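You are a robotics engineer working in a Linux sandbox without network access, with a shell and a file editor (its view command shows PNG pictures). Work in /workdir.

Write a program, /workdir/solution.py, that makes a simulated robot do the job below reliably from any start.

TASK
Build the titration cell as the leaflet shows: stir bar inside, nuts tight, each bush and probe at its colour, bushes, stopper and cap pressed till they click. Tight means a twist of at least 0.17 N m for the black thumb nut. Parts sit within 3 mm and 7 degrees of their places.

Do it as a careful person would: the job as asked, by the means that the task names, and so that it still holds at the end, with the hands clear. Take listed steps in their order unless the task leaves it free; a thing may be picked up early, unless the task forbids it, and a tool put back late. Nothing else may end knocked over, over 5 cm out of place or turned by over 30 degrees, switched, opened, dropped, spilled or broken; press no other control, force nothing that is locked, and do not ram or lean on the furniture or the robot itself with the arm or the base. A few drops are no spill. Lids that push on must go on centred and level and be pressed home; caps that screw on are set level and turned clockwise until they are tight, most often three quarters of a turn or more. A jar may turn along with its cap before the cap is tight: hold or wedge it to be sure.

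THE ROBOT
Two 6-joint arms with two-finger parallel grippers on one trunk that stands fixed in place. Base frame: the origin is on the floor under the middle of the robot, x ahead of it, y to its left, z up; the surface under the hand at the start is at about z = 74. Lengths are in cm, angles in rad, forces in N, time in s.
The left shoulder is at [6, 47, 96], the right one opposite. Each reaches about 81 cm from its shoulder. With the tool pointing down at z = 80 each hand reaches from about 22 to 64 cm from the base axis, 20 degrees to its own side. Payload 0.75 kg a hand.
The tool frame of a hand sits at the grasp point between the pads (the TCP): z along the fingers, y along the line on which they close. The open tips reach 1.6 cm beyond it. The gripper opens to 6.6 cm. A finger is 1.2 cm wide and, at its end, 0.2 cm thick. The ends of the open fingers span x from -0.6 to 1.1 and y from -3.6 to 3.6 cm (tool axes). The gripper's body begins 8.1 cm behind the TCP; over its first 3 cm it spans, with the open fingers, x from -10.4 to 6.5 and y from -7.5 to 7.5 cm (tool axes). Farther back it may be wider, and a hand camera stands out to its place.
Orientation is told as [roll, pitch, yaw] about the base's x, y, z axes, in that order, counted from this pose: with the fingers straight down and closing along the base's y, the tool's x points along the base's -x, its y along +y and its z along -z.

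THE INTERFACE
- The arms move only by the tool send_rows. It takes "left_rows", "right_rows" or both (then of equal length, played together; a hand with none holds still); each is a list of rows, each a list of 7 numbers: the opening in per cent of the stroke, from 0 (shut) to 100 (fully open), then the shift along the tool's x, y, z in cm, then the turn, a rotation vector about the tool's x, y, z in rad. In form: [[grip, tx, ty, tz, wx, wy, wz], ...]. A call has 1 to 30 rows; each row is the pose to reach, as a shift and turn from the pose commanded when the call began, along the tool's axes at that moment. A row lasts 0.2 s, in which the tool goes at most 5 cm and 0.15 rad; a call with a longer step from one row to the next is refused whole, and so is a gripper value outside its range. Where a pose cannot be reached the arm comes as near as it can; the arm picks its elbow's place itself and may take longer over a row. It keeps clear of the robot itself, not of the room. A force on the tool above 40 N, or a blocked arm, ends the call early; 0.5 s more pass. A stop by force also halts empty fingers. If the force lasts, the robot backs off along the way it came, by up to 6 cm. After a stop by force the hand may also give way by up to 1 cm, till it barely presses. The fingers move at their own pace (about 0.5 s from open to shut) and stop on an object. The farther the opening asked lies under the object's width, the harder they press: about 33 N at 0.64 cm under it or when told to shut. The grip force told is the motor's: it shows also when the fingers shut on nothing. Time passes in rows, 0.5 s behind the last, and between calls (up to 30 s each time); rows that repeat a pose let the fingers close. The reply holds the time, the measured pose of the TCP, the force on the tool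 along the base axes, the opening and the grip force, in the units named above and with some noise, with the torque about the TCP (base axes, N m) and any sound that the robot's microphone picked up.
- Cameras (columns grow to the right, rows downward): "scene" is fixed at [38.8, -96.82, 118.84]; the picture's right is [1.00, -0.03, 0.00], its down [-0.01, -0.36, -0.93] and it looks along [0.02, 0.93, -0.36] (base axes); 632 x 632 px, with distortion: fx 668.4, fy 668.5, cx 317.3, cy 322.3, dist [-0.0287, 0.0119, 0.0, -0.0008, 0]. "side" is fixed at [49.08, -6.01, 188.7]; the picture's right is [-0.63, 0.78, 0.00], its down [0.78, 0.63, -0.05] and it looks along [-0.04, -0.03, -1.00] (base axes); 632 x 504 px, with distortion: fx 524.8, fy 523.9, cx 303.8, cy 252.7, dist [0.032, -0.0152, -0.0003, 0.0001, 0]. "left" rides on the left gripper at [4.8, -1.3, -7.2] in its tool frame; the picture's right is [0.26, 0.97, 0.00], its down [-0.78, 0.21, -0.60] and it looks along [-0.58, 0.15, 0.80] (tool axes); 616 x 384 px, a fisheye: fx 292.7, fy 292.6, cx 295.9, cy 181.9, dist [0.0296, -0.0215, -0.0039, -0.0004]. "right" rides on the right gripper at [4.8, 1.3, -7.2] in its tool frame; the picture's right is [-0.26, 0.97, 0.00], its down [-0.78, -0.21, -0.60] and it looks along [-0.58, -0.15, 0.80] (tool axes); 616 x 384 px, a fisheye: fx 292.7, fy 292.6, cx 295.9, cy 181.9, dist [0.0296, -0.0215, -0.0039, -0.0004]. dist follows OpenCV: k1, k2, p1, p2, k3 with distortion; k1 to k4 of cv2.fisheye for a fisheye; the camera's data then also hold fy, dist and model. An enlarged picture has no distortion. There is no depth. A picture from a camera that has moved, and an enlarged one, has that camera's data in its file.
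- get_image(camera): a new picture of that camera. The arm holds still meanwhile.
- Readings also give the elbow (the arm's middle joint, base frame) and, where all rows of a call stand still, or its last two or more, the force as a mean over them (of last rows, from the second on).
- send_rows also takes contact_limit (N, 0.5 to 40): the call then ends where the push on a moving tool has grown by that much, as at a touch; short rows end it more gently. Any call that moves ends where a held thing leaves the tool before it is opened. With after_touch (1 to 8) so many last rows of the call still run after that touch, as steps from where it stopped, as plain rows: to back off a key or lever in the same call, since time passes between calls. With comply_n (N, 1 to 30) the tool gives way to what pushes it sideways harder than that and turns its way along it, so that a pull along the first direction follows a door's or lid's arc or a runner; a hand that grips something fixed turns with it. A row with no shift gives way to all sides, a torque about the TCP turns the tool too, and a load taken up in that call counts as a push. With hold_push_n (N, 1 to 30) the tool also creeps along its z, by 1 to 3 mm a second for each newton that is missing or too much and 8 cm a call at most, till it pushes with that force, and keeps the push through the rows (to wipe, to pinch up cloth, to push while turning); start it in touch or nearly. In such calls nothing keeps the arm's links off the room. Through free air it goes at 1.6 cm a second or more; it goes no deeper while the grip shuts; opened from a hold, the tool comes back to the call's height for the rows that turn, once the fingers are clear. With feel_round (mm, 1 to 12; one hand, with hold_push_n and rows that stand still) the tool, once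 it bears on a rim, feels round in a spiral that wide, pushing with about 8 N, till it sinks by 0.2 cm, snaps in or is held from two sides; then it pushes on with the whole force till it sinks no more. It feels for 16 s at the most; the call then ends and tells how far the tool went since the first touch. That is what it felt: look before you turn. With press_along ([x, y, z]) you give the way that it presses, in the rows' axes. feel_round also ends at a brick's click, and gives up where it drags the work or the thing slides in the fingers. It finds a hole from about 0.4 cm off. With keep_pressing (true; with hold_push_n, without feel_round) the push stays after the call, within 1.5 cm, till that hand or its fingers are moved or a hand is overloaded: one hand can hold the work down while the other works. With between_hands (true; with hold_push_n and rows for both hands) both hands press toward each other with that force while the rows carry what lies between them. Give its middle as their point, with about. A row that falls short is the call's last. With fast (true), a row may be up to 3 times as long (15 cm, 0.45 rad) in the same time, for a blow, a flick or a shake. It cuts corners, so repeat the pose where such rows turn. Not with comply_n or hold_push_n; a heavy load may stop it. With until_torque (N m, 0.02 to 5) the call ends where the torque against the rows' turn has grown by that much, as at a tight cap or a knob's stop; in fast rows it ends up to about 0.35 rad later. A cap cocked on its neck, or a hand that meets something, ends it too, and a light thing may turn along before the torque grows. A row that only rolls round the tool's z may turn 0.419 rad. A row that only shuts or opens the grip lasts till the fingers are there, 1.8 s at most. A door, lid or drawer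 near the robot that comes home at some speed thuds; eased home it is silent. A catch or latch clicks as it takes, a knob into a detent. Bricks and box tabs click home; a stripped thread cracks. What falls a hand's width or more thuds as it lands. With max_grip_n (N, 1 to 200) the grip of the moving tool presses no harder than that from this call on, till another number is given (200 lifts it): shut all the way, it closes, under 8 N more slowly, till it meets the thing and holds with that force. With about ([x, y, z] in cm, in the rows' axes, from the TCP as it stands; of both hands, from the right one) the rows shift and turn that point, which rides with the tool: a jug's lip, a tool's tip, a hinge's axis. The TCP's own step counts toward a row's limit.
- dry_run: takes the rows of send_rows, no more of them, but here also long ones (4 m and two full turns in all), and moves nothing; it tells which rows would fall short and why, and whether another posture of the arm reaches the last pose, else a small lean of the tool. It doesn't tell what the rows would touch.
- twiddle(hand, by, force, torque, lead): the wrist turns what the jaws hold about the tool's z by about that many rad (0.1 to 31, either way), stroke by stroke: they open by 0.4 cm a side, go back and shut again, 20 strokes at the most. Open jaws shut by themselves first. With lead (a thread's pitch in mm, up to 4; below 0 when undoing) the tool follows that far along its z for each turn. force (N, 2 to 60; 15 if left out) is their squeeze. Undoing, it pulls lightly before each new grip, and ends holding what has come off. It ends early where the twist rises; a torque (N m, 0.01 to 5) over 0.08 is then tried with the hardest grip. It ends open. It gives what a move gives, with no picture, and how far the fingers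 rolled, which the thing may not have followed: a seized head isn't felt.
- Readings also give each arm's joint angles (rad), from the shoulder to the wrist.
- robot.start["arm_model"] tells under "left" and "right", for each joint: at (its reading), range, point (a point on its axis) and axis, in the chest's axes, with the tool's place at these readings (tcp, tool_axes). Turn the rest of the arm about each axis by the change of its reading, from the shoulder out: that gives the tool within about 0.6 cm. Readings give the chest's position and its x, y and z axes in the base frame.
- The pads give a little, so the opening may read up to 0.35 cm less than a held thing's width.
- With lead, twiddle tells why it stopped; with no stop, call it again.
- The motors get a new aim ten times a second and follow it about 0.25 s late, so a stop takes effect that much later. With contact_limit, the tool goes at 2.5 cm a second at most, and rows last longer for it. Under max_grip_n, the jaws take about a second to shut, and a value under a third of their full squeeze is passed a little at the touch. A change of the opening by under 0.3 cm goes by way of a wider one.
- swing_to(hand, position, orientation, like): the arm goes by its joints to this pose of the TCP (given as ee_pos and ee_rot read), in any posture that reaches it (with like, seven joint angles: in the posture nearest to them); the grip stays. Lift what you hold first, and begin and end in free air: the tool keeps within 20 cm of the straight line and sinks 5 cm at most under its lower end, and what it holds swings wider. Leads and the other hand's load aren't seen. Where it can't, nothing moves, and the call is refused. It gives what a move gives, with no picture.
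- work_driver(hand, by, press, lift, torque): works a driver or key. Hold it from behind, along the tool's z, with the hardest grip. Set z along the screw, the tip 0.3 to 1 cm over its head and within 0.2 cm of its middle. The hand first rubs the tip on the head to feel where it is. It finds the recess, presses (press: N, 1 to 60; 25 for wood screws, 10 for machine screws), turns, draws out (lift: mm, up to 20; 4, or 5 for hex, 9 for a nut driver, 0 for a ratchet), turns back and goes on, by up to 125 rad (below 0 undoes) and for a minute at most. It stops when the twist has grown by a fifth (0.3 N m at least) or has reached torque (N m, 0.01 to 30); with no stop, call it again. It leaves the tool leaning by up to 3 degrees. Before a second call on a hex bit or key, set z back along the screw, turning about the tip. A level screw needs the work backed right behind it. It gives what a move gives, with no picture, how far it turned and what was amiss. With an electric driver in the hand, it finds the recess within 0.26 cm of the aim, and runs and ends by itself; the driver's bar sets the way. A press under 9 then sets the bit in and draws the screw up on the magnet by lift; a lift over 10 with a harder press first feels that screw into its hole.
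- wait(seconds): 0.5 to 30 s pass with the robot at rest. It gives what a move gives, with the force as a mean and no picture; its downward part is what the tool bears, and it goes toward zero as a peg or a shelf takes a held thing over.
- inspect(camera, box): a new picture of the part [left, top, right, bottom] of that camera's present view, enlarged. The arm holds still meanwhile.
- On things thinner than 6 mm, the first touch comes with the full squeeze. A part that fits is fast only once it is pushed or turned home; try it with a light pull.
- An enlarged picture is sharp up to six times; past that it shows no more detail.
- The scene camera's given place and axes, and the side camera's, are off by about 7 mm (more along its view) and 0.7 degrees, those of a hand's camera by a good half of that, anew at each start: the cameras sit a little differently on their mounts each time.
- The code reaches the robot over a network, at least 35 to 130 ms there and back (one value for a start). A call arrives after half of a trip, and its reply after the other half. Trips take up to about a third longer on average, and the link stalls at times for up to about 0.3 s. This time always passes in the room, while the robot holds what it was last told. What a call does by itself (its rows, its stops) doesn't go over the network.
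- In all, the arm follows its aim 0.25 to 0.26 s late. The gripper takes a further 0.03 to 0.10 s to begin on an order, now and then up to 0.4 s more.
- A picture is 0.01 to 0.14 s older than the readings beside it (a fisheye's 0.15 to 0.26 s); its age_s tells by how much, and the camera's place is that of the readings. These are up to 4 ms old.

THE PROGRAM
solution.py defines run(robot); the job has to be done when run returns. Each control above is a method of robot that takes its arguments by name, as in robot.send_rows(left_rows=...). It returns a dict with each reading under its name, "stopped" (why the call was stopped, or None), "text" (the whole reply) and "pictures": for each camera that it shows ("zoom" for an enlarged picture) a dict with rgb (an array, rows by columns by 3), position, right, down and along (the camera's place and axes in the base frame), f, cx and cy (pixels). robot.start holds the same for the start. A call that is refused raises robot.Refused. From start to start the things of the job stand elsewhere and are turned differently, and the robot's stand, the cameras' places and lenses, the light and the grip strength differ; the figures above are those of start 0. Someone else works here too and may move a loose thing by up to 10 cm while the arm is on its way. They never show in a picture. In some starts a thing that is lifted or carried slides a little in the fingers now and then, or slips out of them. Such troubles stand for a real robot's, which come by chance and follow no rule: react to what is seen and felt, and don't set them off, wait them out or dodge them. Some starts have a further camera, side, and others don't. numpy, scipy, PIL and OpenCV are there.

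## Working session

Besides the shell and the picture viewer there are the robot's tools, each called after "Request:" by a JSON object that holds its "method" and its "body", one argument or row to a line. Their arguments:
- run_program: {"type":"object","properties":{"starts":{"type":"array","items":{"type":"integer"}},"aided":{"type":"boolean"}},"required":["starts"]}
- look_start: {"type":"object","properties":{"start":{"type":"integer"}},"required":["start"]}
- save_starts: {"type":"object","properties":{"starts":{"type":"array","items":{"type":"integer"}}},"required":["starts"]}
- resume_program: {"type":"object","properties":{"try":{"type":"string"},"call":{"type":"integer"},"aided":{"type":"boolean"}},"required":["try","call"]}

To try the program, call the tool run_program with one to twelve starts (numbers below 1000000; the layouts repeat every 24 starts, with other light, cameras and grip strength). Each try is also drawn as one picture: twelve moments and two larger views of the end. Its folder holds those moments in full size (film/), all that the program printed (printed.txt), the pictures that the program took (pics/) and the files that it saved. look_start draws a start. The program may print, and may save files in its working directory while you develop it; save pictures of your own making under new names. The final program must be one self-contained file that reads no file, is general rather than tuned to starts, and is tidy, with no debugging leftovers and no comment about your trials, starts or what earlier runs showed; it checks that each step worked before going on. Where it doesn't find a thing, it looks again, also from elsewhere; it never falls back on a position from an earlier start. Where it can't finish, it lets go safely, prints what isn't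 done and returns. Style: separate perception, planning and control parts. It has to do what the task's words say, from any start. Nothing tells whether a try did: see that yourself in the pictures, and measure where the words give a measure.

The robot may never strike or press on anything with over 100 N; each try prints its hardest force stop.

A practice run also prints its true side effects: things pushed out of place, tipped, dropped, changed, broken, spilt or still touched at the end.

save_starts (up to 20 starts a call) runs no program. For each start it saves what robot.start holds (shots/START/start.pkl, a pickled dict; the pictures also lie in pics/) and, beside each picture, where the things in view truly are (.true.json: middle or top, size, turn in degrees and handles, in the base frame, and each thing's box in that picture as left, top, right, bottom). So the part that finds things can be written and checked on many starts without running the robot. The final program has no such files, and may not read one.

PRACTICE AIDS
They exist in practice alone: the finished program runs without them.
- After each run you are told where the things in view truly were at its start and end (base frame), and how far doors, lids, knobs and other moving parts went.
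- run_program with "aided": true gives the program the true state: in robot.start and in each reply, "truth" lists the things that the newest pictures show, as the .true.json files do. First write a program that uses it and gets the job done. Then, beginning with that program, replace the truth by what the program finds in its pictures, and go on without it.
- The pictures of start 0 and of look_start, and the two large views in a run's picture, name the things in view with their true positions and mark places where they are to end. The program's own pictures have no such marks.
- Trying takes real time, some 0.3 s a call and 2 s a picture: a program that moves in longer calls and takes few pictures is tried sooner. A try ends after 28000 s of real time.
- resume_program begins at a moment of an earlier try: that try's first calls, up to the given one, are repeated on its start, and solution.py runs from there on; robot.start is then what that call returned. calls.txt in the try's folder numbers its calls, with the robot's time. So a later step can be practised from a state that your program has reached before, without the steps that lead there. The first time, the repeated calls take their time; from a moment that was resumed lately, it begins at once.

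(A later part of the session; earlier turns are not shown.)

```bash
cd /workdir && cat src/f_*.py
```

```text
# ======================================================================================
# Planning: where to look from, how to hold a part and which way to carry it
# ======================================================================================

# Heights over the table at which the hand may travel, each with the gap that it must keep there.
TRAVEL_LEVELS = [*((level, 2.5) for level in (4, 7, 10, 13, 15.5, 18, 20.5, 24)), (28, 1.0)]
HOVER = 3.5                 # how far over a part on the table the hand waits
PICK_PLAY, NARROW_PLAY, RELEASE_PLAY = 1.8, 1.1, 0.8    # how far the fingers open beyond a part
LEG_COST, ASKEW_COST = 2.7, 6.5
STROKE_STEP = 0.12          # rad between the tool poses that turn a nut
SPINS = rot_z(np.arange(24) * np.pi / 12)


def gap_between(moving, fixed, most):
    return min(most, *(a.gap_to(b, most) for a in moving for b in fixed))


def clearance(moving, fixed, most):
    """The least gap between two lists of bodies, or of the first above the table."""
    return min(gap_between(moving, fixed, most), *(body.bottom - TABLE for body in moving))


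def excess(value, limit):
    return np.maximum(value - limit, 0.0)


def pinch(lean, heading, at, floor):
    """The tool pose with the pads over a point and the fingertips just at a floor."""
    R = leaning(lean, heading)
    lowest = (at_height(FINGER_TIP, FINGERTIP[2]) @ R[2]).min()
    return Pose([*(at - R @ PAD)[:2], floor - lowest], R)


@lru_cache(maxsize=None)
def grasps(kind):
    """Tool poses in a part's frame; spinning them about its axis gives all the ways to hold it."""
    leans, (low, high) = np.radians([0, 10, 20, 28, 35, 42, 48, 54, 62, 70]), kind.band
    floors = [] if kind is BAR else np.arange(low, max(high - 1.2, low + 0.1), 0.7)
    found = [pinch(lean, 0.0, ORIGIN, floor) for lean in leans for floor in floors]
    if "lying" in kind.rests:
        rest = kind.rests["lying"]
        found += [rest.inverse() @ pinch(lean, heading, rest(kind.mark + UP * along), 0.15)
                  for along in ((0.0, -0.8, 0.8) if kind is BAR else (0.0,))
                  for lean in leans[:7] for heading in (0.0, np.pi)]
    if "overturned" in kind.rests:
        floor = kind.length - high + 0.3
        found += [kind.rests["overturned"].inverse() @ pinch(lean, 0.0, ORIGIN, floor)
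                  for lean in leans[2:8]]
    return found


def strain(q):
    """How ill postures suit fine work: near a limit, stretched, or with the wrist in line."""
    bend = q[..., 2] - ELBOW_STRAIGHT
    cost = ((excess(0.9, bend) / 0.25) ** 2 + 3.0 * excess(0.35, np.abs(q[..., 4]))
            + 0.2 * q[..., 3] ** 2 + 0.1 * q[..., 5] ** 2)
    feasible = (bend > 0.3) & ((q > JOINT_LOW + 0.12) & (q < JOINT_HIGH - 0.12)).all(-1)
    return np.where(feasible, cost, np.inf)


class Place:
    """A pose of a part, with the cost of each way to hold it there: by arm, grasp and spin.

    The part comes or goes straight up by rise. Costs grow as ways are checked for room.
    """

    def __init__(self, planner, part, pose, rise, is_last=False, extra=0.0):
        self.planner, self.part, self.pose, self.rise = planner, part, pose, rise
        self.is_last, self.plays = is_last, {}
        ways = grasps(part.kind)
        self.R = pose.R @ SPINS @ np.array([way.R for way in ways])[:, None]
        self.p = pose(np.einsum("sij,gj->gsi", SPINS, [way.p for way in ways]))
        self.cost = np.full((len(planner.arms), *self.p.shape[:2]), np.inf)
        level = (np.abs(self.R[..., 2, 1]) < 0.1) & (self.R[..., 2, 2] < -0.25)
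        p, R = self.p[level], self.R[level]
        hand = planner.hand_cost(p, R) + extra
        for cost, arm in zip(self.cost, planner.arms):
            low = arm.linkage.solve(p, R)
            high = arm.linkage.solve(p + UP * rise, R, low)
            flips = np.where(low[:, 4] * high[:, 4] > 0, (low[:, 3] - high[:, 3]) ** 2, np.inf)
            cost[level] = hand + flips + (strain(low) + strain(high)) / 2

    def tool(self, way):
        return Pose(self.p[way[1:]], self.R[way[1:]])

    def crowding(self, way, play):
        """What the things nearby cost a way, with the fingers wider than the part by a play."""
        arm, part = self.planner.arms[way[0]], self.part
        fixed, gaps = self.planner.obstacles(arm, part, idle=True), []
        for height in (0.0, *np.linspace(0.35, self.rise, 7)):
            tool = self.tool(way).raised(height)
            fingers, *rest = arm.linkage.bodies(arm.linkage.solve(tool.p, tool.R),
                                                part.kind.width + play, arm.side)
            near = clearance([fingers], fixed, 0.5)
            far = clearance(rest, [*fixed, part.at(self.pose)], 2.5)
            if near < 0.05 or far < 0.6:
                return np.inf
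            gaps.append((near, far))
        near, far = np.min(gaps[1:], 0)
        risk = 4.0 * (0.5 - near)
        if not self.is_last:
            risk += 6.0 * (0.5 - near) + 60.0 * excess(0.3, near)
        return risk + 0.6 * (2.5 - far) - 0.2

    def check(self, way):
        """Chooses the fingers' play for a way and adds its crowding; True if done before."""
        if way in self.plays:
            return True
        play = RELEASE_PLAY if self.is_last else PICK_PLAY
        cost = self.crowding(way, play)
        if cost > 1.0 and not self.is_last:
            cost, play = min((cost, play), (self.crowding(way, NARROW_PLAY) + 1.0, NARROW_PLAY))
        self.cost[way] += cost
        self.plays[way] = play
        return False


class Leg:
    """The cheapest way to carry a part from one place to another in one hold."""

    def __init__(self, start, end):
        self.start, self.end = start, end
        sides = start.part.kind.sides or len(SPINS)
        a, b = (place.cost.reshape(*place.cost.shape[:2], sides, -1) for place in (start, end))
        total = a.min(2) + b.min(2)
        arm, grasp, turn = map(int, np.unravel_index(total.argmin(), total.shape))
        self.ways = [(arm, grasp, int(side[arm, grasp, :, turn].argmin()) * total.shape[2] + turn)
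                     for side in (a, b)]
        self.cost, self.arm = total[arm, grasp, turn] + LEG_COST, start.planner.arms[arm]

    def check(self):
        return self.start.check(self.ways[0]) and self.end.check(self.ways[1])

    @property
    def pick(self):
        return self.start.tool(self.ways[0])

    @property
    def opening(self):
        return self.start.part.kind.width + self.start.plays[self.ways[0]]

    @property
    def hold(self):
        """The part's pose in the tool's frame."""
        return self.pick.inverse() @ self.start.pose

    @property
    def goal(self):
        """The part's pose at the end."""
        return self.end.tool(self.ways[1]) @ self.hold


def ranked(routes):
    """The legs of the open ones among some routes, each a list of places, the cheapest first."""
    heap = [(0.0, k) for k in range(len(routes))]
    while heap:
        known, k = heapq.heappop(heap)
        legs = [Leg(a, b) for a, b in zip(routes[k], routes[k][1:])]
        cost = sum(leg.cost for leg in legs)
        if cost < np.inf:
            if cost <= known + 1e-9 and all(leg.check() for leg in legs):
                yield legs
            else:
                heapq.heappush(heap, (cost, k))


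def cheapest(routes):
    return next(ranked(routes), [])


class Planner:
    """Chooses postures and ways for the arms from what is known of the world."""

    def __init__(self, arms, world):
        self.arms, self.world = arms, world

    def viewing(self, arm, target, distance, slant, lean, swerve=0.0):
        """Joint angles from which the camera sees a target, slanting from straight down."""
        heading = bearing(target - arm.linkage.shoulder) + swerve
        R = leaning(lean, heading)
        eye = target - distance * leaning(slant, heading)[:, 2]
        tool = arm.linkage.within_reach(Pose(eye - R @ arm.mount.p, R))
        return arm.linkage.solve(tool.p, tool.R)

    def watching(self, arm):
        """The posture in which an idle arm looks on."""
        return self.viewing(arm, self.world.cell.pose.p + UP * 12.0, 35.0, 1.15, 0.95)

    def aside(self, arm):
        """A posture on the arm's own side, out of the other one's way."""
        target = np.array([36.0, 0.8 * arm.linkage.shoulder[1], TABLE])
        return self.viewing(arm, target, 38.0, 0.35, 0.1)

    def overview(self, arm):
        """A posture from which the middle of the table shows."""
        return self.viewing(arm, np.array([50.0, 0.0, TABLE]), 48.0, 0.7, 0.3)

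    def tour(self, arm):
        """Postures from which to see the cell from all round, and the arm's half of the table."""
        cell, side = self.world.cell.pose.p, np.sign(arm.linkage.shoulder[1])
        near = [(34, 0.8, 0.5, 0.0), (27, 0.55, 0.25, 0.55), (27, 0.95, 0.7, 0.55),
                (24, 0.95, 0.7, 0.0), (27, 0.95, 0.7, -0.55), (27, 0.55, 0.25, -0.55)]
        far = [(6, 27), (-12, 31), (-12, 12)]
        return ([self.viewing(arm, cell + UP * 6.0, distance, slant, lean, swerve * side)
                 for distance, slant, lean, swerve in near]
                + [self.viewing(arm, cell + [x, y * side, 0], 33.0, 0.35, 0.1) for x, y in far])

    def round_trip(self, arm, place):
        """Postures from which to see what lies around a place on the table."""
        return [self.viewing(arm, place, distance, slant, slant - 0.3, swerve)
                for distance, slant, swerve in ((30, 0.3, 0.0), (29, 0.6, 0.6), (29, 0.6, -0.6))]

    def haunts(self, part):
        """The places on the table round which to look for a part, the likeliest first."""
        places = list(self.world.cell.pose.p + at_height(
            [[-12, 22], [3, 22], [-15, -3], [-12, -27], [5, -27]], 0.0))
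        if part.last_seen is None:
            return places
        places.sort(key=lambda place: flat_distance(place, part.last_seen))
        return [np.array([*part.last_seen[:2], TABLE]), *places]

    def in_order(self, parts):
        """The parts of a step, with the seats farthest from the rack's arm first."""
        shoulder = self.arms[1].linkage.shoulder
        return sorted(parts, key=lambda part: -flat_distance(part.home.p, shoulder))

    def obstacles(self, arm, load=None, idle=False):
        """What an arm must keep clear of; with idle, the other arm is taken to be looking on."""
        other = arm.other
        bodies = (other.linkage.bodies(self.watching(other), STROKE, other.side) if idle
                  else other.bodies())
        return [body for body in (*self.world.bodies, *bodies, BENCH) if body is not load]

    def hand_cost(self, p, R):
        """What tool poses cost for their lean, for lying low and for nearing the leaflet."""
        corners = p[:, None] + np.einsum("nij,cj->nci", R, PALM.hull.corners)
        height = corners[..., 2] - TABLE
        limit = np.maximum(self.world.cell.pose.p[0] + LEAFLET, p[:, :1] + 1.0)
        behind = (corners[..., 0] - 0.3 * height - limit).max(1)
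        cost = (1.5 * (np.arccos(np.minimum(-R[:, 2, 2], 1.0)) - 0.5) ** 2
                + 0.3 * excess(3.0, height.min(1)) + excess(behind, 0.0))
        return np.where((height.min(1) > 0.6) & (behind < 3.0), cost, np.inf)

    def goals(self, part):
        """The places that count as a part's own.

        The bar is let go of as low over the vessel's floor as the fingers get: in the middle and
        in line with the studs, or else, if that is out of reach, in line with an arm.
        """
        if part.kind is not BAR:
            return [Place(self, part, part.home, part.kind.entry + 1.2, is_last=True)]
        ways = [(part.home.spun(np.pi / 2), 0.0)]
        for arm, ahead in itertools.product(self.arms, (0.0, 0.8, 1.6, 2.2)):
            heading = rot_z(bearing(part.home.p - arm.linkage.shoulder))
            ways.append((Pose(part.home.p, heading) @ Pose([ahead, 0, 0]), ASKEW_COST + ahead))
        return [Place(self, part, (pose @ BAR.centred("lying")).raised(fall),
                      POST_TOP - VESSEL_FLOOR, is_last=True,
                      extra=cost + 1.3 * fall + 5.0 * excess(fall, 3.5))
                for pose, cost in ways for fall in np.arange(0.3, 4.8, 0.4)]

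    def in_place(self, part):
        """The leg by which a part that has come to be in its seat is taken there and pressed."""
        return next(iter(cheapest([[goal] * 2 for goal in self.goals(part)[:1]])), None)

    def relays(self, part, rests):
        """Free places on the table where a part may be set down and taken anew, by spot."""
        kind, ground = part.kind, self.world.ground
        others = np.vstack([body.pose(body.shape.skin[::4]) for body in self.world.bodies
                            if body is not part]) * [1, 1, 0] + UP * (TABLE + 0.5)
        hull, room, spots = kind.shape.hull, (1.5 if kind is LID else 3.5), []
        rested = [Pose(R=rot_z(part.pose.yaw + turn * np.pi / 6)) @ kind.rests[rest]
                  for rest in rests
                  for turn in range(12 if kind.sides == 1 or rest == "lying" else 1)]
        for at in [part.pose.p[:2], *(ground.middle[:2] + grid(span(20, 5), span(45, 5)))]:
            near = others[np.linalg.norm(others[:, :2] - at, axis=1) < hull.radius * 2 + room]
            poses = [pose.shifted([*at, TABLE]) for pose in rested]
            spots.append([Place(self, part, pose, HOVER) for pose in poses
                          if ground.distance(pose(hull.corners)).max() < 1.0
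                          and hull.distance(pose.inverse()(near)).min(initial=room) >= room])
        return spots

    def route(self, part):
        """The legs by which a part gets to its own place."""
        kind = part.kind
        racked = "racked" in kind.rests and part.pose.tilt < 0.5
        start = Place(self, part, part.pose, kind.entry + 0.8 if racked else HOVER)
        for tool in part.tried:
            start.cost[:, (start.R * tool.R).sum((-1, -2)) > 2.85] += 3.0
        goals = self.goals(part)
        routes = [[start, goal] for goal in goals]
        legs = cheapest(routes)
        if racked or legs and legs[0].cost < 2 * LEG_COST - 0.5:
            return legs
        goals = [leg.end for leg, in itertools.islice(ranked([[goal] * 2 for goal in goals]), 12)]
        upright = kind.stands and part.pose.tilt < 2.0
        spots = self.relays(part, ["upright" if upright else "lying"])
        legs = cheapest(routes + [[start, relay, goal]
                                  for spot in spots for relay in spot for goal in goals])
        if legs:
            return legs
        spots = self.relays(part, [rest for rest in kind.rests if rest in ("upright", "lying")])
        return cheapest([[start, first, second, goal] for spot in spots for goal in goals[:1]
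                         for first, second in itertools.permutations(spot, 2)])

    def arc(self, arm, nut, lean, limit):
        """The tool poses, clockwise, in which an arm can hold a nut with a lean, up to a cost."""
        at, tools = nut.home.p, []
        ahead = bearing(at - arm.linkage.shoulder)
        for sense in (1, -1):
            tools.reverse()
            q = arm.linkage.solve(at, leaning(lean, ahead))
            for turn in np.arange(sense < 0, 14) * STROKE_STEP * sense:
                tool = pinch(lean, ahead + turn, at, at[2] + NUT.band[0])
                before, q = q, arm.linkage.solve(tool.p + UP * 0.6, tool.R, q)
                if (strain(q) + self.hand_cost(tool.p[None], tool.R[None])[0] > limit
                        or abs(q[4]) < 0.25 or turn and np.abs(q - before).max() > 0.3):
                    break
                tools.append(tool)
        return tools

    def stroke(self, nut):
        """The arm that can turn a nut farthest in one go, and its tool poses for that."""
        for limit in (1.3, 2.5, 4.0, 7.0):
            arcs = [(np.cos(lean), arm, self.arc(arm, nut, lean, limit))
                    for arm in self.arms for lean in np.radians(np.arange(5, 56, 5))]
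            _, arm, tools = max(arcs, key=lambda arc: arc[0] * len(arc[2]))
            if len(tools) > 8:
                break
        return arm, tools

    def swings(self, arm, goal):
        """Pairs of postures over the arm's own and over a goal, with a clear swing between."""
        def moving(q):
            bodies = arm.linkage.bodies(q, max(arm.width, arm.opening), arm.side)
            return bodies + ([arm.load.at(bodies[0].pose @ arm.hold)] if arm.load else [])

        def lifted(q, level):
            height = max(0.0, TABLE + level - min(body.bottom for body in moving(q)))
            tool = arm.linkage.within_reach(arm.linkage.tool(q).raised(height))
            return arm.linkage.solve(tool.p, tool.R, q) if height else q

        def passes_other(a, b, gap):
            return all(gap_between(moving(q), other, 1.0) > gap
                       for q in arm.linkage.straight_way(a, b))

        fixed, other = self.obstacles(arm, arm.load), arm.other.bodies()
        least = gap_between(moving(arm.q), other, 0.6) - 0.1
        for level, gap in TRAVEL_LEVELS:
            a, b = lifted(arm.q, level), lifted(goal, level)
            way = np.linspace(a, b, int(np.abs(b - a) @ [25, 25, 15, 5, 5, 3]) + 3)
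            if (all(clearance(moving(q), fixed, gap) >= gap for q in way)
                    and passes_other(arm.q, a, least) and passes_other(b, goal, 0.5)):
                yield a, b
```

```bash
cd /workdir && cat src/h_job.py
```

```text
# ======================================================================================
# The job
# ======================================================================================

ATTEMPTS = 10
MOVES = 12                  # how many carries and looks one attempt at a part may take
STANDOFF = 2.5              # how far the fingers rise off a part that they have fitted
SEARCH_RADIUS = 0.12        # how far round its aim a part is tried that keeps missing its seat
# Forces in N, downward and outward. A firm press through a probe can pop its bush; light ones
# click it in again.
TOUCH = (0.5, 0)
LIGHT_PRESSES = [TOUCH, (3, 0), (0.5, -2), (3, 0), (0.5, 2), (3, 0)]
FIRM_PRESSES = [TOUCH, (3, 0), (6, 0), *LIGHT_PRESSES, (10, 0), *LIGHT_PRESSES]
FURTHER_ROUNDS = [LIGHT_PRESSES, FIRM_PRESSES] * 2 + [LIGHT_PRESSES] * 4
LIGHT_GRIP, FIRM_GRIP = 6.0, 28.0       # N; the fingers slip on a nut before its thread strips
TIGHT, AMPLY_TIGHT = 0.21, 0.28         # N m, with room for the error of the reading
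FIRM_STROKES = 9
NEARLY_DOWN = 0.04
TURNING_PLAY = 1.0


class Job:
    """Builds the cell, part by part."""

    def __init__(self, robot):
        self.link = Link(robot)
        self.arms = self.link.arms
        self.world = World()
        self.sight = Sight(self.link, self.arms, self.world)
        self.planner = Planner(self.arms, self.world)
        self.lookouts = itertools.cycle([None, *self.arms])
        self.latches_due = 0    # the count of latches once the part at hand is fast
        self.undone = {part.name: "is not in place" for part in self.world.parts}

    def run(self):
        try:
            self.persist(self.explore)
            self.assemble()
        except Trouble as trouble:
            print(f"Giving up: {trouble}")
        self.withdraw()
        for name, fault in self.undone.items():
            print(f"Not done: the {name} {fault}")

    def assemble(self):
        for step in self.world.steps:
            parts = self.planner.in_order(step)
            for part in parts:
                self.install(part)
            if parts[0].kind is NUT:
                self.clamp(*parts)

    def install(self, part):
        self.latches_due = self.link.latches + part.kind.clicks
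        self.persist(self.fit, part)
        if part.kind is NUT:
            self.undone[part.name] = "is not tight"
        elif self.link.latches < self.latches_due:
            self.undone[part.name] = "was not heard to click"
        else:
            del self.undone[part.name]
        debug("snap", self, part.name)

    def persist(self, action, *arguments):
        """Does an action, and takes it up again from where things stand after each trouble."""
        patience = ATTEMPTS
        while True:
            try:
                if patience < ATTEMPTS:
                    self.take_stock()
                return action(*arguments)
            except Trouble as trouble:
                debug("say", "TROUBLE", trouble)
                patience -= ATTEMPTS / 2 if isinstance(trouble, Loss) else 1
                if patience <= 0:
                    raise
                print(f"Trying again: {trouble}")

    def take_stock(self):
        """Lets things come to rest, notes what the hands have lost, and opens the empty ones."""
        self.link("wait", seconds=1.5)
        for arm in self.arms:
            if arm.load and not arm.holds(arm.load):
                arm.load.lose(arm.tool(PAD))
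                arm.load = None
            if not arm.load and arm.opening == 0.0:
                arm.open_to(arm.width + RELEASE_PLAY)

    def withdraw(self):
        """Puts back what a hand still holds, and takes both hands clear."""
        for arm in self.arms:
            try:
                self.take_stock()
                if arm.load:
                    self.set_down(arm, arm.load.leg.start.pose, arm.load.leg.start.rise)
                if self.world.cell.pose:
                    self.stand_by(arm)
            except Trouble as trouble:
                print(f"The {arm.side} hand is not clear: {trouble}")

    # Getting about

    def cross(self, arm, goal, move=Arm.swing):
        """Takes an arm, over all that stands in its way, to a posture; False if it finds no way."""
        if arm.is_stretched:
            arm.flex()
        for rise, over in self.planner.swings(arm, goal):
            if np.abs(rise - arm.q).max() > 0.01:
                arm.track(arm.linkage.straight_way(arm.q, rise))
            if move(arm, over):
                arm.track(arm.linkage.straight_way(arm.q, goal))
                return True
        return False

    def travel(self, arm, goal):
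        """Takes an arm to a posture in free air; if need be, the other one makes way."""
        if not (self.cross(arm, goal)
                or self.cross(arm.other, self.planner.aside(arm.other)) and self.cross(arm, goal)
                or self.cross(arm, goal, Arm.steer)):
            raise Trouble(f"the {arm.side} arm finds no way")

    def is_watching(self, arm):
        return np.linalg.norm(arm.tool.p - arm.linkage.tool(self.planner.watching(arm)).p) < 2.0

    def stand_by(self, arm):
        if not self.is_watching(arm):
            self.travel(arm, self.planner.watching(arm))

    def reach(self, arm, tool):
        """Takes an arm to a tool pose, once the other one looks on."""
        self.stand_by(arm.other)
        twist = np.abs(arm.tool.twist_to(tool))
        if arm.is_adrift or max(twist[:2]) > 1.5 or max(twist[3:]) > 0.2:
            self.travel(arm, arm.linkage.solve(tool.p, tool.R))
        elif twist[2] > 1.0:
            arm.glide(arm.tool.raised(tool.p[2] - arm.tool.p[2]))

    # Looking

    def look_from(self, arm, postures):
        views = []
        for posture in postures:
            self.travel(arm, posture)
            if arm.opening < STROKE:
                arm.open_to(STROKE)
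            views.append(self.sight.take(arm))
        return views

    def explore(self):
        """Finds the cell, calibrates both arms on it, and finds the parts."""
        self.find_cell()
        views = []
        for arm in self.arms:
            self.stand_by(arm.other)
            own = self.look_from(arm, self.planner.tour(arm))
            self.sight.calibration.learn(arm, own)
            if self.sight.calibration.count(arm) < 3:
                raise Trouble(f"the {arm.side} hand's camera does not show the cell")
            views += own
        debug("explored", self, views)
        self.sight.survey([placed(view) for view in views])
        debug("snap", self, "survey")
        for part in self.world.parts:
            if part.pose is None:
                self.find(part)

    def find_cell(self):
        """Looks for the cell with each camera in turn, going on from the one that was last used."""
        for arm in itertools.islice(self.lookouts, 3):
            if arm is None:
                view, tilt = self.sight.take_scene(), 0.012
            else:
                view, tilt = self.look_from(arm, [self.planner.overview(arm)])[0], 0.05
            if self.sight.find_cell(view, tilt):
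                return
        raise Loss("the cell is nowhere to be seen")

    def find(self, part):
        """Looks for a part near where it last was, and then all over the table."""
        found = []
        for place in self.planner.haunts(part):
            arm = min(self.arms, key=lambda arm: flat_distance(arm.linkage.shoulder, place))
            self.stand_by(arm.other)
            views = self.look_from(arm, self.planner.round_trip(arm, place))
            debug("finding", self, part, views, place)
            if part.host.pose and flat_distance(place, part.home.p) < 4.0:
                part.pose = self.sight.in_seat(part, views)
                if part.pose:
                    part.leg = self.planner.in_place(part) or part.leg
                    return
            found += self.sight.around(part, views, place)
            if any(match.likelihood > CONVINCING for match in found):
                break
        part.pose = likeliest(found)
        if part.pose is None:
            raise Loss(f"the {part.name} is nowhere to be seen")

    def gauge(self, arm, part):
        if not self.is_watching(arm.other):
            self.cross(arm.other, self.planner.watching(arm.other))
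        if not self.sight.gauge(arm, part):
            if arm.load is not part:
                part.doubt()
            raise Trouble(f"the {part.name} does not show at its seat")

    # Carrying

    def fit(self, part):
        """Brings a part to its own place, by way of other places if it has to."""
        for _ in range(MOVES):
            if any(arm.load for arm in self.arms):
                self.deliver(part.leg)
            elif part.pose is None:
                self.find(part)
            elif not part.is_started:
                self.pick(part)
            elif part.kind is BAR or self.secure(part.leg):
                part.fitted = True
                return
        raise Trouble(f"the {part.name} gets no nearer to its place")

    def pick(self, part):
        leg = self.approach(part)
        if np.linalg.norm(leg.start.pose.twist_to(part.pose)[3:]) > 0.15:
            leg = self.approach(part)
        part.tried.append(leg.pick)
        self.grasp(leg.arm, part, leg.hold)
        part.tried.pop()
        leg.arm.glide(leg.arm.tool.raised(leg.start.rise))

    def approach(self, part):
        """Plans a part's way, takes a hand over it and looks at it closely; gives the first leg."""
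        legs = self.planner.route(part)
        if not legs:
            part.doubt()
            raise Trouble(f"there is no way to bring the {part.name} to its place")
        leg = part.leg = legs[0]
        debug("say", "leg", part.name, [(l.arm.side, round(np.degrees(np.pi - l.pick.tilt)), round(l.cost, 1)) for l in legs])
        self.reach(leg.arm, leg.pick.raised(HOVER))
        leg.arm.open_to(leg.opening)
        if not self.sight.spot(leg.arm, part):
            part.tried.append(leg.pick)
            part.doubt()
            raise Trouble(f"the {part.name} is not where it was")
        return leg

    def grasp(self, arm, part, hold):
        """Comes down on a part from over it, and takes it in a given hold."""
        tool = part.pose @ hold.inverse()
        arm.glide(tool.raised(max(arm.tool.p[2] - tool.p[2] - 1.0, 1.0)), tool)
        arm.settle(tool, PAD, spread((0.13, 0.13, 0.15), 0.03))
        arm.shut()
        debug("grip", arm.width, hold.twist_to(arm.tool.inverse() @ part.pose))
        if not arm.holds(part):
            part.doubt()
            raise Trouble(f"the fingers missed the {part.name}")
        hold = arm.tool.inverse() @ part.pose
        arm.load, arm.hold = part, hold.shifted(-hold(part.kind.mark) * [0, 1, 0])

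    def release(self, arm, rise):
        """Lets go of a load that rests on something, without pulling at it."""
        arm.press(arm.q, *TOUCH)
        self.let_go(arm, rise)

    def let_go(self, arm, rise):
        part = arm.load
        part.pose, arm.load = arm.tool @ arm.hold, None
        arm.open_to(part.kind.width + RELEASE_PLAY)
        arm.glide(arm.tool.raised(rise))

    def set_down(self, arm, pose, rise):
        part, tool = arm.load, pose @ arm.hold.inverse()
        self.reach(arm, tool.raised(rise))
        arm.glide(tool.raised(-0.2), pace=1.0)
        self.release(arm, rise)
        part.pose = pose

    def deliver(self, leg):
        """Takes the load to the end of a leg, and lets go of it there."""
        arm, part = leg.arm, leg.arm.load
        if not leg.end.is_last:
            self.set_down(arm, leg.goal, leg.end.rise)
            return
        tool = leg.goal @ arm.hold.inverse()
        self.reach(arm, tool.raised(leg.end.rise))
        if part.kind is BAR:
            arm.glide(tool, pace=1.0)
            arm.settle(tool, PAD, spread((0.08, 0.08, 0.2), 0.02))
            self.let_go(arm, leg.end.rise)
            part.lose(part.home.p)
        else:
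            self.gauge(arm, part)
            self.enter(arm)
            self.push_home(arm, FIRM_PRESSES)

    # Fitting

    def secure(self, leg):
        """Checks a part in its seat, and presses it anew till it is seen and heard to be home."""
        arm, part = leg.arm, leg.end.part
        self.reach(arm, (part.pose @ leg.hold.inverse()).raised(STANDOFF))
        for presses in [*FURTHER_ROUNDS, None]:
            self.gauge(arm, part)
            debug("say", "  at", part.home_for(part.pose).twist_to(part.pose)[:5], part.is_down, self.link.latches - self.latches_due)
            if part.is_down and (self.link.latches >= self.latches_due or not presses):
                part.pose = part.pose if part.host is self.world.cell else part.home_for(part.pose)
                return True
            if not part.is_started:
                return False
            if presses:
                presses = presses if part.is_down else FIRM_PRESSES
                arm.open_to(part.kind.width + RELEASE_PLAY)
                self.grasp(arm, part, leg.hold)
                self.push_home(arm, presses)
        raise Trouble(f"the {part.name} does not go home")

    def enter(self, arm):
        """Starts the load into its seat; the shoulder alone takes it over the last of the way."""
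        part, kind = arm.load, arm.load.kind
        if part.misses > 1:
            arm.hold = arm.hold @ Pose(rot_z(2.4 * part.misses) @ [SEARCH_RADIUS, 0, 0])
        tip = arm.hold.p
        mouth = arm.line_to(arm.over_seat(kind.entry), 9.0)[-1]
        lift = np.eye(6)[1] / arm.linkage.jacobian(mouth, arm.linkage.tool(mouth)(tip))[2, 1]
        poise = arm.bias @ arm.linkage.tool(mouth + 0.4 * lift)
        arm.glide(poise)
        spin = 0.008 if kind is LID else 0.1
        arm.settle(poise, tip, spread((0.06, 0.06, 0.25), (0.02, 0.02, spin)), 6)
        down = arm.q - lift * (arm.height - kind.entry + 0.2)
        arm.track([(arm.q + down) / 2, down])
        debug("enter", self, arm)
        for depth in (0.8, 1.4):
            arm.glide(arm.over_seat(kind.entry - depth), pace=0.3)
            debug("enter", self, arm)
            if arm.height < kind.entry - 0.35:
                return
        part.misses += 1
        raise Trouble(f"the {part.name} does not go into its seat")

    def push_home(self, arm, presses):
        """Takes the load down its seat in stages, presses it till it is home, and lets go."""
        part, kind = arm.load, arm.load.kind
        for height in np.arange(kind.thread + 0.1, arm.height - 0.3, 1.6)[::-1]:
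            arm.glide(arm.over_seat(height), pace=0.5)
            debug("enter", self, arm)
            if arm.height > height + 1.0:
                arm.glide(arm.over_seat(arm.height), pace=0.5)
                self.gauge(arm, part)
                if not part.is_started:
                    raise Trouble(f"the {part.name} has missed its seat")
                break
        else:
            seated = arm.line_to(arm.over_seat(kind.thread), 9.0)[-1]
            for force, outward in presses:
                arm.press(seated, force, outward)
                debug("enter", self, arm)
                if self.link.latches >= self.latches_due and (
                        kind.clicks or arm.height < kind.thread + 0.1 or force > 5):
                    break
        self.release(arm, STANDOFF)
        height = np.clip(part.height_of(part.pose), 0.0, kind.entry - 0.2)
        part.pose = part.home_for(part.pose).raised(height)

    # Screwing

    def clamp(self, first, second):
        """Tightens both nuts; the second is run down beforehand, so that the lid stays level."""
        self.persist(self.run_down, second, NEARLY_DOWN)
        for nut in (first, second):
            self.persist(self.tighten, nut)
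            del self.undone[nut.name]
            debug("snap", self, nut.name)

    def tighten(self, nut):
        """Runs a nut down its thread, wrenches it tight and checks that it is down."""
        arm, tools = self.run_down(nut, -NEARLY_DOWN)
        twist = self.wrench(arm, nut, tools[:len(tools) // 2 + 4][-8:])
        arm.glide(arm.tool.raised(STANDOFF))
        self.gauge(arm, nut)
        if twist < TIGHT or nut.height_of(nut.pose) > NUT.thread / 2:
            raise Trouble(f"the {nut.name} is not tight")
        nut.pose = nut.home

    def run_down(self, nut, end):
        """Turns a nut down to a height on its thread, with a light grip that slips once it is snug.

        Gives the arm that did it, and its tool poses of a stroke.
        """
        if not nut.fitted:
            self.fit(nut)
        arm, tools = self.planner.stroke(nut)
        self.reach(arm, tools[0].raised(STANDOFF + NUT.thread))
        arm.open_to(NUT.width + TURNING_PLAY)
        self.gauge(arm, nut)
        if not nut.is_down:
            nut.fitted = False
            raise Trouble(f"the {nut.name} is not on its thread")
        height, nut.pose = max(nut.height_of(nut.pose), 0.0), nut.home
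        debug("say", "  height", round(height, 2))
        arm.glide(tools[0].raised(height + 0.8))
        arm.settle(tools[0].raised(height), PAD, spread(0.15, 0.03))
        heights = np.arange(height, end, -THREAD_PITCH * STROKE_STEP / (2 * np.pi))
        for k in range(0, len(heights), len(tools) - 1):
            stroke = [tool.raised(max(heights[k], 0.0)) for tool in tools[:len(heights) - k + 1]]
            arm.settle(stroke[0], PAD, spread(0.3, 0.05))
            self.take_nut(arm, nut, LIGHT_GRIP)
            arm.glide(*stroke[1:])
            arm.open_to(NUT.width + TURNING_PLAY)
            arm.glide(*stroke[-2::-1])
        return arm, tools

    def wrench(self, arm, nut, tools):
        """Turns a snug nut on in small steps; gives the twist that at least three of them have met.

        What the joints' friction shows as twist is first read in the same steps with open fingers.
        """
        def twist_at(tool):
            arm.glide(tool)
            return arm.torque[2]

        (lead, start, *steps), twists = tools, [0.0] * 3
        arm.glide(lead, start)
        friction = np.maximum([twist_at(tool) for tool in steps], 0.0)
        debug("say", "  friction", arm.side, friction)
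        for _ in range(FIRM_STROKES):
            arm.glide(lead, start)
            self.take_nut(arm, nut, FIRM_GRIP)
            for tool, idle in zip(steps, friction):
                debug("twist", self, arm, nut, idle, tool is steps[0])
                twists = heapq.nlargest(3, [*twists, twist_at(tool) - idle])
                if min(twists) > AMPLY_TIGHT:
                    break
            debug("twist", self, arm, nut, idle, False)
            arm.open_to(NUT.width + TURNING_PLAY)
            if min(twists) > AMPLY_TIGHT:
                break
        return min(twists)

    def take_nut(self, arm, nut, grip):
        arm.shut(grip)
        if not arm.holds(nut):
            raise Trouble(f"the fingers missed the {nut.name}")


def run(robot):
    Job(robot).run()
```

```bash
cd /workdir && cat src/b_things.py; cat dev.py; ls runs/051_start284 | head -50; cat x/liftdrop.py
```

```text
# ======================================================================================
# The things of the job, and the gripper
# ======================================================================================

TABLE = 74.0

LIGHT = np.full(3, 1 / 3)
DARK = -LIGHT
EITHER = np.full(3, 9.0)
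SLATE = np.array([-0.7, -1.3, 2.0])
HUE = {"red": np.array([1.0, -0.5, -0.5]), "green": np.array([-0.8, 1.0, -0.2]),
       "blue": np.array([-0.8, -0.2, 1.0]), "yellow": np.array([0.5, 0.5, -1.0]),
       "orange": np.array([1.0, 0.0, -1.0]), "purple": np.array([1.0, -2.0, 1.0])}

# The cell and its lid: x runs to the rear, y to the left; the origin lies under the middle.
STUDS = np.array([[1.4, 7.8], [1.4, -7.8]])
PORTS = {colour: 3.3 * rot_z(k * 2 * np.pi / 5)[:2, 0]
         for k, colour in enumerate(["blue", "orange", "green", "red", "yellow"])}
PLATE_TOP, VESSEL_FLOOR, POST_TOP, STUD_TOP = 3.4, 3.85, 10.0, 12.15
VESSEL_RADIUS = 4.63
LID_TOP, BOSS_TOP = 1.0, 3.0
SPIGOT, BUSH_TOP, STEM = 1.0, 2.2, 1.4
RACK_TOP, RACK_SPAN = 6.8, 12.0
LEAFLET = 12.0              # how far behind the cell's middle the leaflet may begin
THREAD_PITCH = 0.1


def rod(radius, z0, z1, chamfer=0.0):
    return [(radius, z0), (radius, z1 - chamfer)] + [(radius - chamfer, z1)] * (chamfer > 0)


def cell_shape():
    shape = Shape(0.4)
    shape.prism(rectangle(6.52, 9.53), PLATE_TOP - 0.4, PLATE_TOP, SLATE, rims=(ORIGIN, None))
    shape.prism(rectangle(6.15, 9.12), 0.0, PLATE_TOP - 0.4, ORIGIN, rims=(DARK, None))
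    shape.lathe([(5.6, PLATE_TOP), (5.6, PLATE_TOP + 1.02)], DARK, solid=False)
    shape.solids.append(slab(circle(5.6, 32), PLATE_TOP, VESSEL_FLOOR))
    shape.rim(5.0, POST_TOP + 0.03, (0, 1), (1, 0), LIGHT, LIGHT)
    shape.paint(VESSEL_RADIUS, POST_TOP + 0.03, DARK)
    inner, outer = circle(VESSEL_RADIUS, 16), circle(5.1, 16)
    shape.glass = [slab(np.vstack([inner[[k - 1, k]], outer[[k - 1, k]]]), PLATE_TOP, POST_TOP)
                   for k in range(16)]
    shape.spacing = 0.25
    for at in STUDS:
        shape.lathe([(0.635, PLATE_TOP), (0.635, POST_TOP)], EITHER, at, top=LIGHT)
        shape.lathe(rod(0.29, POST_TOP, STUD_TOP + 0.05, 0.1), EITHER, at, ends=(False, True))
    return shape.finished()


def lid_shape():
    shape = Shape(0.3)
    rim = outline(np.vstack([circle(5.4, 72), *(circle(1.3, 24, at) for at in STUDS)]))
    shape.prism(rim, 0.0, LID_TOP, LIGHT, top=LIGHT)
    shape.spacing = 0.2
    for colour, at in PORTS.items():
        shape.paint(1.32, LID_TOP, HUE[colour], at)
        shape.paint(1.02, LID_TOP, -HUE[colour], at)
    shape.lathe([(0.9, LID_TOP), (0.9, BOSS_TOP)], EITHER, top=LIGHT, ends=(False, True))
    return shape.finished()


def stack(*sections):
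    """A turned part; each section is a profile with its contrast."""
    shape = Shape(0.15)
    for k, (profile, look) in enumerate(sections):
        below = sections[k - 1][0][-1][0] if k else 0.0
        above = sections[k + 1][0][0][0] if k + 1 < len(sections) else 0.0
        shape.lathe(profile, look, top=LIGHT, ends=(below < profile[0][0], above < profile[-1][0]))
    return shape.finished()


def laid(shape):
    """How a turned part lies on its side: on the face of its hull under its middle."""
    corners = shape.hull.corners
    side = np.c_[np.hypot(corners[:, 0], corners[:, 1]), corners[:, 2]]
    planes = ConvexHull(np.vstack([side, side * [-1, 1]])).equations
    planes = planes[planes[:, 0] > 0.9]
    pieces = shape.solids + shape.glass
    weight = np.average([piece.middle[2] for piece in pieces],
                        weights=[ConvexHull(piece.corners).volume for piece in pieces])
    out, along, offset = planes[np.argmax(planes[:, 1] * weight + planes[:, 2])]
    return Pose([0, 0, -offset], rot_y(np.pi / 2 + np.arctan2(along, out)))


@dataclass(eq=False)
class Kind:
    """A sort of part. Its origin is the middle of the end that goes in first; z is its axis."""
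    shape: Shape
    colour: str
    band: tuple                 # the stretch of its axis within which the fingertips hold it
    width: float                # its width there
    entry: float = 0.0          # its way from the first touch to its seat
    sides: int = 0              # how many turns about its axis look alike; 0 for a round part
    clicks: bool = False
    thread: float = 0.0         # the last stretch of that way, which has to be screwed down
    stands: bool = True         # whether it can stand on the table
    rests: dict = field(default_factory=dict)

    def __post_init__(self):
        self.length = self.shape.hull.corners[:, 2].max()
        self.mark = UP * np.mean(self.band)
        self.spin_slack = {0: 0.0, 1: 0.09, 6: 0.35}[self.sides]    # how far a look may err in spin
        if self.stands:
            self.rests["upright"] = Pose()
        if self.sides != 1:
            self.rests["lying"] = laid(self.shape)
        if self.stands and self.sides != 1:
            self.rests["overturned"] = Pose(UP * self.length, rot_y(np.pi))
        self.first_rest = next(iter(self.rests))    # the way in which it is laid out

    def centred(self, rest):
        """Its pose in a way to rest, with the middle of its band over the origin."""
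        return self.rests[rest].shifted(-self.rests[rest](self.mark) * [1, 1, 0])


def bush_kind(colour):
    shape = stack((rod(0.77, 0, SPIGOT), HUE[colour]), (rod(0.99, SPIGOT, BUSH_TOP), HUE[colour]))
    return Kind(shape, colour, (SPIGOT + 0.55, BUSH_TOP), 1.98, SPIGOT, clicks=True)


def tipped(radius, length):
    return [(radius - 0.08, 0.0), (radius, 0.12), (radius, length)]


def probe_kind(colour, shaft, shaft_radius, radius, body, pin, pin_radius, sides=0, core=None):
    """A probe; core is the profile of what shows inside a shaft of glass."""
    top = shaft + body
    shape = Shape(0.15).lathe(tipped(shaft_radius, shaft), EITHER, ends=(True, False),
                              solid=not core)
    if core:
        shape.lathe(core, EITHER).glass.append(slab(circle(shaft_radius, 16), 0.0, shaft))
    if sides:
        shape.prism(circle(radius, sides), shaft, top - 0.1, HUE[colour])
    else:
        shape.lathe(rod(radius, shaft, top, 0.1), HUE[colour])
    shape.lathe(rod(pin_radius, top, top + pin, 0.07), EITHER, ends=(False, True)).finished()
    return Kind(shape, colour, (shaft + 0.6, top - 0.1), 2 * radius, shaft, sides, stands=False,
                rests={"racked": Pose(UP * (RACK_TOP - shaft))})


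def tube_kind(shaft=3.2):
    shape = stack((tipped(0.45, shaft), EITHER), (rod(0.8, shaft, shaft + 0.8), HUE["orange"]))
    shape.lathe(rod(0.66, shaft + 1.0, shaft + 3.5), HUE["orange"], ends=(False, True))
    shape.lathe(rod(0.8, shaft + 3.5, shaft + 4.2), EITHER, ends=(False, True), solid=False)
    shape.glass.append(slab(circle(0.8, 16), shaft + 0.8, shaft + 4.2))
    return Kind(shape.finished(), "orange", (shaft + 0.6, shaft + 4.0), 1.6, shaft, stands=False,
                rests={"racked": Pose(UP * (RACK_TOP - shaft))})


CELL = cell_shape()
BLOCK = Shape(0.2).prism(rectangle(2.0, 2.0, rounding=0.3), 0.0, 2.2, EITHER, top=EITHER)
BLOCK.paint(0.5, 2.2, DARK).finished()
VESSEL = Shape(solids=[slab(circle(5.0, 16), PLATE_TOP, POST_TOP)])
SOCKET = Shape(solids=[slab(circle(2.5, 8), 0.0, RACK_TOP)])
LID = Kind(lid_shape(), "white", (LID_TOP + 0.5, BOSS_TOP), 1.8, STUD_TOP - POST_TOP, sides=1)
BAR = Kind(Shape(0.15).lathe([(0.34, 0), (0.485, 0.3), (0.485, 3), (0.34, 3.3)], LIGHT).finished(),
           "white", (0.3, 3.0), 0.9, stands=False)
NUT = Kind(stack((rod(0.72, 0, 0.4), DARK), (rod(1.24, 0.4, 1.5), DARK)).paint(0.34, 1.5, DARK),
           "black", (0.5, 1.5), 2.5, STUD_TOP - POST_TOP - LID_TOP, thread=0.62)
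STOPPER = Kind(stack((rod(0.51, 0, STEM), EITHER), (rod(0.79, STEM, 3.0, 0.13), HUE["purple"])),
               "purple", (STEM + 0.55, 2.9), 1.6, STEM, clicks=True)
CAP = Kind(stack((rod(1.1, 0, 1.3, 0.09), HUE["orange"]))
           .rim(0.8, 0, (-0.01, -1), (0.01, -1), ORIGIN, EITHER),
           "orange", (0.45, 1.3), 2.2, 0.8, clicks=True)
BUSHES = {colour: bush_kind(colour) for colour in PORTS}
PROBES = {"blue": probe_kind("blue", 6.2, 0.5, 0.75, 3.4, 0.8, 0.45, core=rod(0.15, 0.4, 6.2)),
          "yellow": probe_kind("yellow", 6.2, 0.25, 0.7, 2.4, 1.0, 0.3),
          "green": probe_kind("green", 6.2, 0.4, 0.7, 2.4, 1.0, 0.3, core=rod(0.35, 0.1, 1.25)),
          "red": probe_kind("red", 5.8, 0.3, 0.7, 2.4, 1.0, 0.3, sides=6),
          "orange": tube_kind()}


class Part(Body):
    """A loose part, and the seat on another body where it belongs."""

    def __init__(self, name, kind, host, seat):
        super().__init__(name, kind.shape)
        self.kind, self.host, self.seat = kind, host, Pose(seat)
        self.fitted, self.last_seen = False, None
        self.leg = None         # the leg of its way that was last begun
        self.misses = 0         # how often it would not go into its seat
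        self.tried = []         # the tool poses in which it could not be taken
        self.mirages = []       # the places where it seemed to be, but was not on a closer look

    def lose(self, near):
        self.pose, self.last_seen, self.fitted = None, near, False

    def doubt(self):
        self.mirages.append(self.middle)
        self.lose(self.middle)

    def vain_looks(self, point):
        return sum(flat_distance(point, mirage) < 2.0 for mirage in self.mirages)

    @property
    def home(self):
        return self.host.pose @ self.seat

    def home_for(self, pose):
        """Of the poses in which it sits right, the one nearest to a pose."""
        home, sides = self.home, self.kind.sides
        spin = (home.inverse() @ pose.turned(rot_between(pose.axis, home.axis), pose.p)).yaw
        return home.spun(spin - wrap(spin * sides) / sides if sides else spin)

    def height_of(self, pose):
        """How far over its seat it is at a pose."""
        return self.home.inverse()(pose.p)[2]

    @property
    def is_started(self):
        """Whether it stands in the mouth of its seat, or deeper."""
        local = self.home.inverse() @ self.pose
        if self.kind is BAR:
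            middle = local(BAR.mark)
            return np.hypot(*middle[:2]) < VESSEL_RADIUS and middle[2] < 1.0
        mouth = local(UP * (self.kind.entry - local.p[2]))
        return (local.p[2] < self.kind.entry - 0.1 and local.tilt < 0.2
                and np.hypot(*mouth[:2]) < 0.3)

    @property
    def is_down(self):
        """Whether it sits as deep in its seat as pushing takes it."""
        corners = self.shape.hull.corners
        rise = (self.home.inverse() @ self.pose)(corners)[:, 2] - corners[:, 2]
        leeway = 0.35 if self.kind is LID else 0.18
        return self.is_started and rise.max() < self.kind.thread + leeway


def parts_list(cell):
    """The parts, grouped by the leaflet's steps and in their order."""
    bar = Part("stir bar", BAR, cell, UP * VESSEL_FLOOR)
    lid = Part("lid", LID, cell, UP * POST_TOP)
    nuts = [Part(f"{side} thumb nut", NUT, cell, [*at, POST_TOP + LID_TOP])
            for side, at in zip(("left", "right"), STUDS)]
    bushes = {colour: Part(f"{colour} bush", kind, lid, [*PORTS[colour], LID_TOP - SPIGOT])
              for colour, kind in BUSHES.items()}
    stopper = Part("stopper", STOPPER, lid, UP * (BOSS_TOP - STEM))
    probes = {colour: Part(f"{colour} probe", kind, bushes[colour], UP * (BUSH_TOP - kind.entry))
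              for colour, kind in PROBES.items()}
    cap = Part("cap", CAP, probes["orange"], UP * (PROBES["orange"].length - CAP.entry))
    return [[bar], [lid], nuts, list(bushes.values()), [stopper], list(probes.values()), [cap]]


# The gripper, in tool axes.
STROKE = 6.6
FINGERTIP = np.array([0.38, 0.0, 1.63])
PAD = np.array([FINGERTIP[0], 0.0, 0.75])
FINGER_TIP = np.array([[0.87, 0.22], [-0.11, 0.22], [-0.11, 0.0], [0.87, 0.0]])
FINGER_BASE = np.array([[1.8, 2.5], [-1.67, 2.5], [-1.67, 0.38], [1.8, 0.38]])
FINGER_BASE_Z = -3.3
PALM = Shape(solids=[slab(rectangle(3.4, 7.5), -11.1, -8.1),
                     slab(rectangle(1.8, 2.5, (4.8, 0)), -10.0, -7.0),
                     slab(rectangle(2.7, 2.3, (-7.7, 0)), -12.5, -8.1),
                     slab(rectangle(4.5, 3.3, (-2.0, 0)), -15.0, -10.0),
                     slab(circle(3.6, 8), -22.5, -11.0)], halo=0.5)
ARM_BASES = [slab(circle(7.5, 8, (6, y)), 83.0, 99.0) for y in (-47, 47)]
BENCH = Body("bench", Shape(solids=[slab(rectangle(3.0, 60.0, (15.5, 0)), 80.0, 83.6), *ARM_BASES]),
             Pose())
FOREARM = Shape(solids=[slab(circle(3.4, 8), -2.0, 31.0)], halo=0.5)


@lru_cache(maxsize=None)
def finger_shape(width):
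    """Both fingers, open by width."""
    shape = Shape(0.12, halo=0.1)
    for side in (1, -1):
        base, tip = (((corners + [0, width / 2]) * [1, side])[::side]
                     for corners in (FINGER_BASE, FINGER_TIP))
        shape.loft(at_height(base, FINGER_BASE_Z), at_height(tip, FINGERTIP[2]), DARK,
                   rims=(ORIGIN, None))
        shape.solids.append(Solid([(sign * x, side * (y + width / 2), z) for sign in (-1, 1)
                                   for x, y1, z in ((1.9, 2.5, FINGER_BASE_Z), (2.9, 3.0, -4.6),
                                                    (2.9, 3.0, -5.6), (2.2, 3.0, -8.1))
                                   for y in (0.3, y1)]))
    shape.edges = shape.edges[shape.edges[:, 0, 2] > -1.8]
    return shape.finished()
import glob,json,pickle,sys,os
from PIL import Image
ns={}
_src=''.join(open(f).read()+'\n\n' for f in sorted(glob.glob('/workdir/src/*.py')))
open(f'/workdir/_all{os.getpid()}.tmp','w').write(_src+open('/workdir/hook.py').read());os.replace(f'/workdir/_all{os.getpid()}.tmp','/workdir/_all.py')
from _all import *
import _all
np.set_printoptions(precision=2,suppress=True,linewidth=220)
def pic(f):
    p=json.load(open(f.replace('.png','.json')));p['rgb']=np.array(Image.open(f).convert('RGB'));return p
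def lv(f): return View(pic(f))
def draw(view,bodies,covers=(),k=2,slack=0.02,flip=False):
    im=cv2.resize(view.rgb.astype(np.uint8),None,fx=k,fy=k,interpolation=cv2.INTER_CUBIC)
    for b in bodies:
        e=Edges(view,b,covers)
        if not len(e): continue
        for p,w in zip(e.pixels,e.hits()):
            c=(0,255,0) if w else (255,0,255)
            q=(p+0.5)*k-0.5
            cv2.circle(im,(int(round(q[0]*16)),int(round(q[1]*16))),14,c,-1,cv2.LINE_AA,4)
    return im[::-1,::-1].copy() if flip else im
def sheet(ims,out,cols=2,scale=1.0,labels=None):
    W=max(i.shape[1] for i in ims);H=max(i.shape[0] for i in ims);rows=(len(ims)+cols-1)//cols
    M=np.zeros((H*rows,W*cols,3),np.uint8)
    for k,im in enumerate(ims):
        M[k//cols*H:k//cols*H+im.shape[0],k%cols*W:k%cols*W+im.shape[1]]=im
        if labels: cv2.putText(M,str(labels[k]),(k%cols*W+5,k//cols*H+int(18/scale)),0,0.55/scale,(255,255,0),max(1,int(1.5/scale)))
    if scale!=1: M=cv2.resize(M,None,fx=scale,fy=scale,interpolation=cv2.INTER_AREA)
    Image.fromarray(M).save(out)
class _V:
    def rays(self, pixels):
        """Directions, in base axes, along which these pixels look."""
        bent = (np.asarray(pixels, float) - self.centre) / self.focal
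        ideal = bent.copy()
        for _ in range(12):
            if self.model == "fisheye":
                angle = np.linalg.norm(ideal, axis=-1, keepdims=True) + 1e-12
                rays = np.concatenate([ideal * np.sin(angle) / angle, np.cos(angle)], -1)
            else:
                rays = np.concatenate([ideal, np.ones_like(ideal[..., :1])], -1)
            ideal = ideal + bent - lens_forward(self.model, self.dist, rays)
        return unit(rays) @ self.pose.R.T

    def on_level(self, pixels, z):
        rays = self.rays(pixels)
        return self.pose.p + rays * (z - self.pose.p[2]) / np.minimum(rays[..., 2:], -1e-3)

View.rays=_V.rays;View.on_level=_V.on_level
calls.txt
dbg_001.jpg
dbg_002.jpg
dbg_003.jpg
dbg_004.jpg
dbg_005.jpg
dbg_006.jpg
dbg_007.jpg
dbg_008.jpg
dbg_009.jpg
dbg_010.jpg
dbg_011.jpg
dbg_012.jpg
dbg_013.jpg
dbg_014.jpg
dbg_015.jpg
dbg_016.jpg
dbg_017.jpg
dbg_018.jpg
dbg_019.jpg
dbg_020.jpg
dbg_021.jpg
dbg_022.jpg
dbg_023.jpg
dbg_024.jpg
dbg_025.jpg
dbg_026.jpg
dbg_027.jpg
dbg_028.jpg
dbg_029.jpg
dbg_030.jpg
dbg_031.jpg
dbg_032.jpg
dbg_033.jpg
dbg_034.jpg
dbg_035.jpg
dbg_036.jpg
dbg_037.jpg
dbg_038.jpg
dev.txt
explore.bin
film
film.png
find_0085.bin
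find_0125.bin
find_0179.bin
find_0730.bin
find_0779.bin
find_0879.bin
find_0888.bin
VERBOSE={'grip','enter'}
def main(job):
    T=job.link.start['truth'];T=T.get('things',T) if isinstance(T,dict) else T
    real=any('stir' in t['name'] and abs(t['centre'][0]-38.8)+abs(t['centre'][1]+14.9)<0.3 for t in T)
    rng=np.random.default_rng(int(abs(sum(job.link.start['left_joint angles'])*1e4))+DROP_SEED)
    left={p.name:0 if real else int(rng.choice([0,1,2],p=[.5,.35,.15])) for p in job.world.parts}
    def truth(part):
        T=job.robot.get_image(camera='scene').get('truth') or []
        key={'stir bar':'stir','blue probe':'electrode','yellow probe':'temperature','red probe':'dosing','green probe':'frit','orange probe':'drying tube'}.get(part.name,part.name.replace(' bush',' port').replace('left ','').replace('right ',''))
        return [(t['centre'],t['tilt']) for t in T if key in t['name'] and (part.name=='cap' or 'cap' not in t['name'])]
    glide=Arm.glide
    def dropping(arm,*goals,**kw):
        part=arm.load
        if part and _tb.extract_stack()[-2].name=='pick' and left[part.name]:
            left[part.name]-=1;h=rng.uniform(1.5,3.2)
            glide(arm,arm.tool.raised(h))
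            side=arm.side+'_rows';g=min(100,100*(part.kind.width+0.3)/STROKE)
            job.link('send_rows',**{side:[[g,0,0,0,0,0,0]]*2})
            job.link('send_rows',**{side:[[0,0,0,0,0,0,0]]*2})
            print('DROP',part.name,'%.1f'%h,'@',job.robot.n,'w',arm.width,'to',truth(part),loud=True)
        glide(arm,*goals,**kw)
    Arm.glide=dropping
    job.run()
DROP_SEED=0
```

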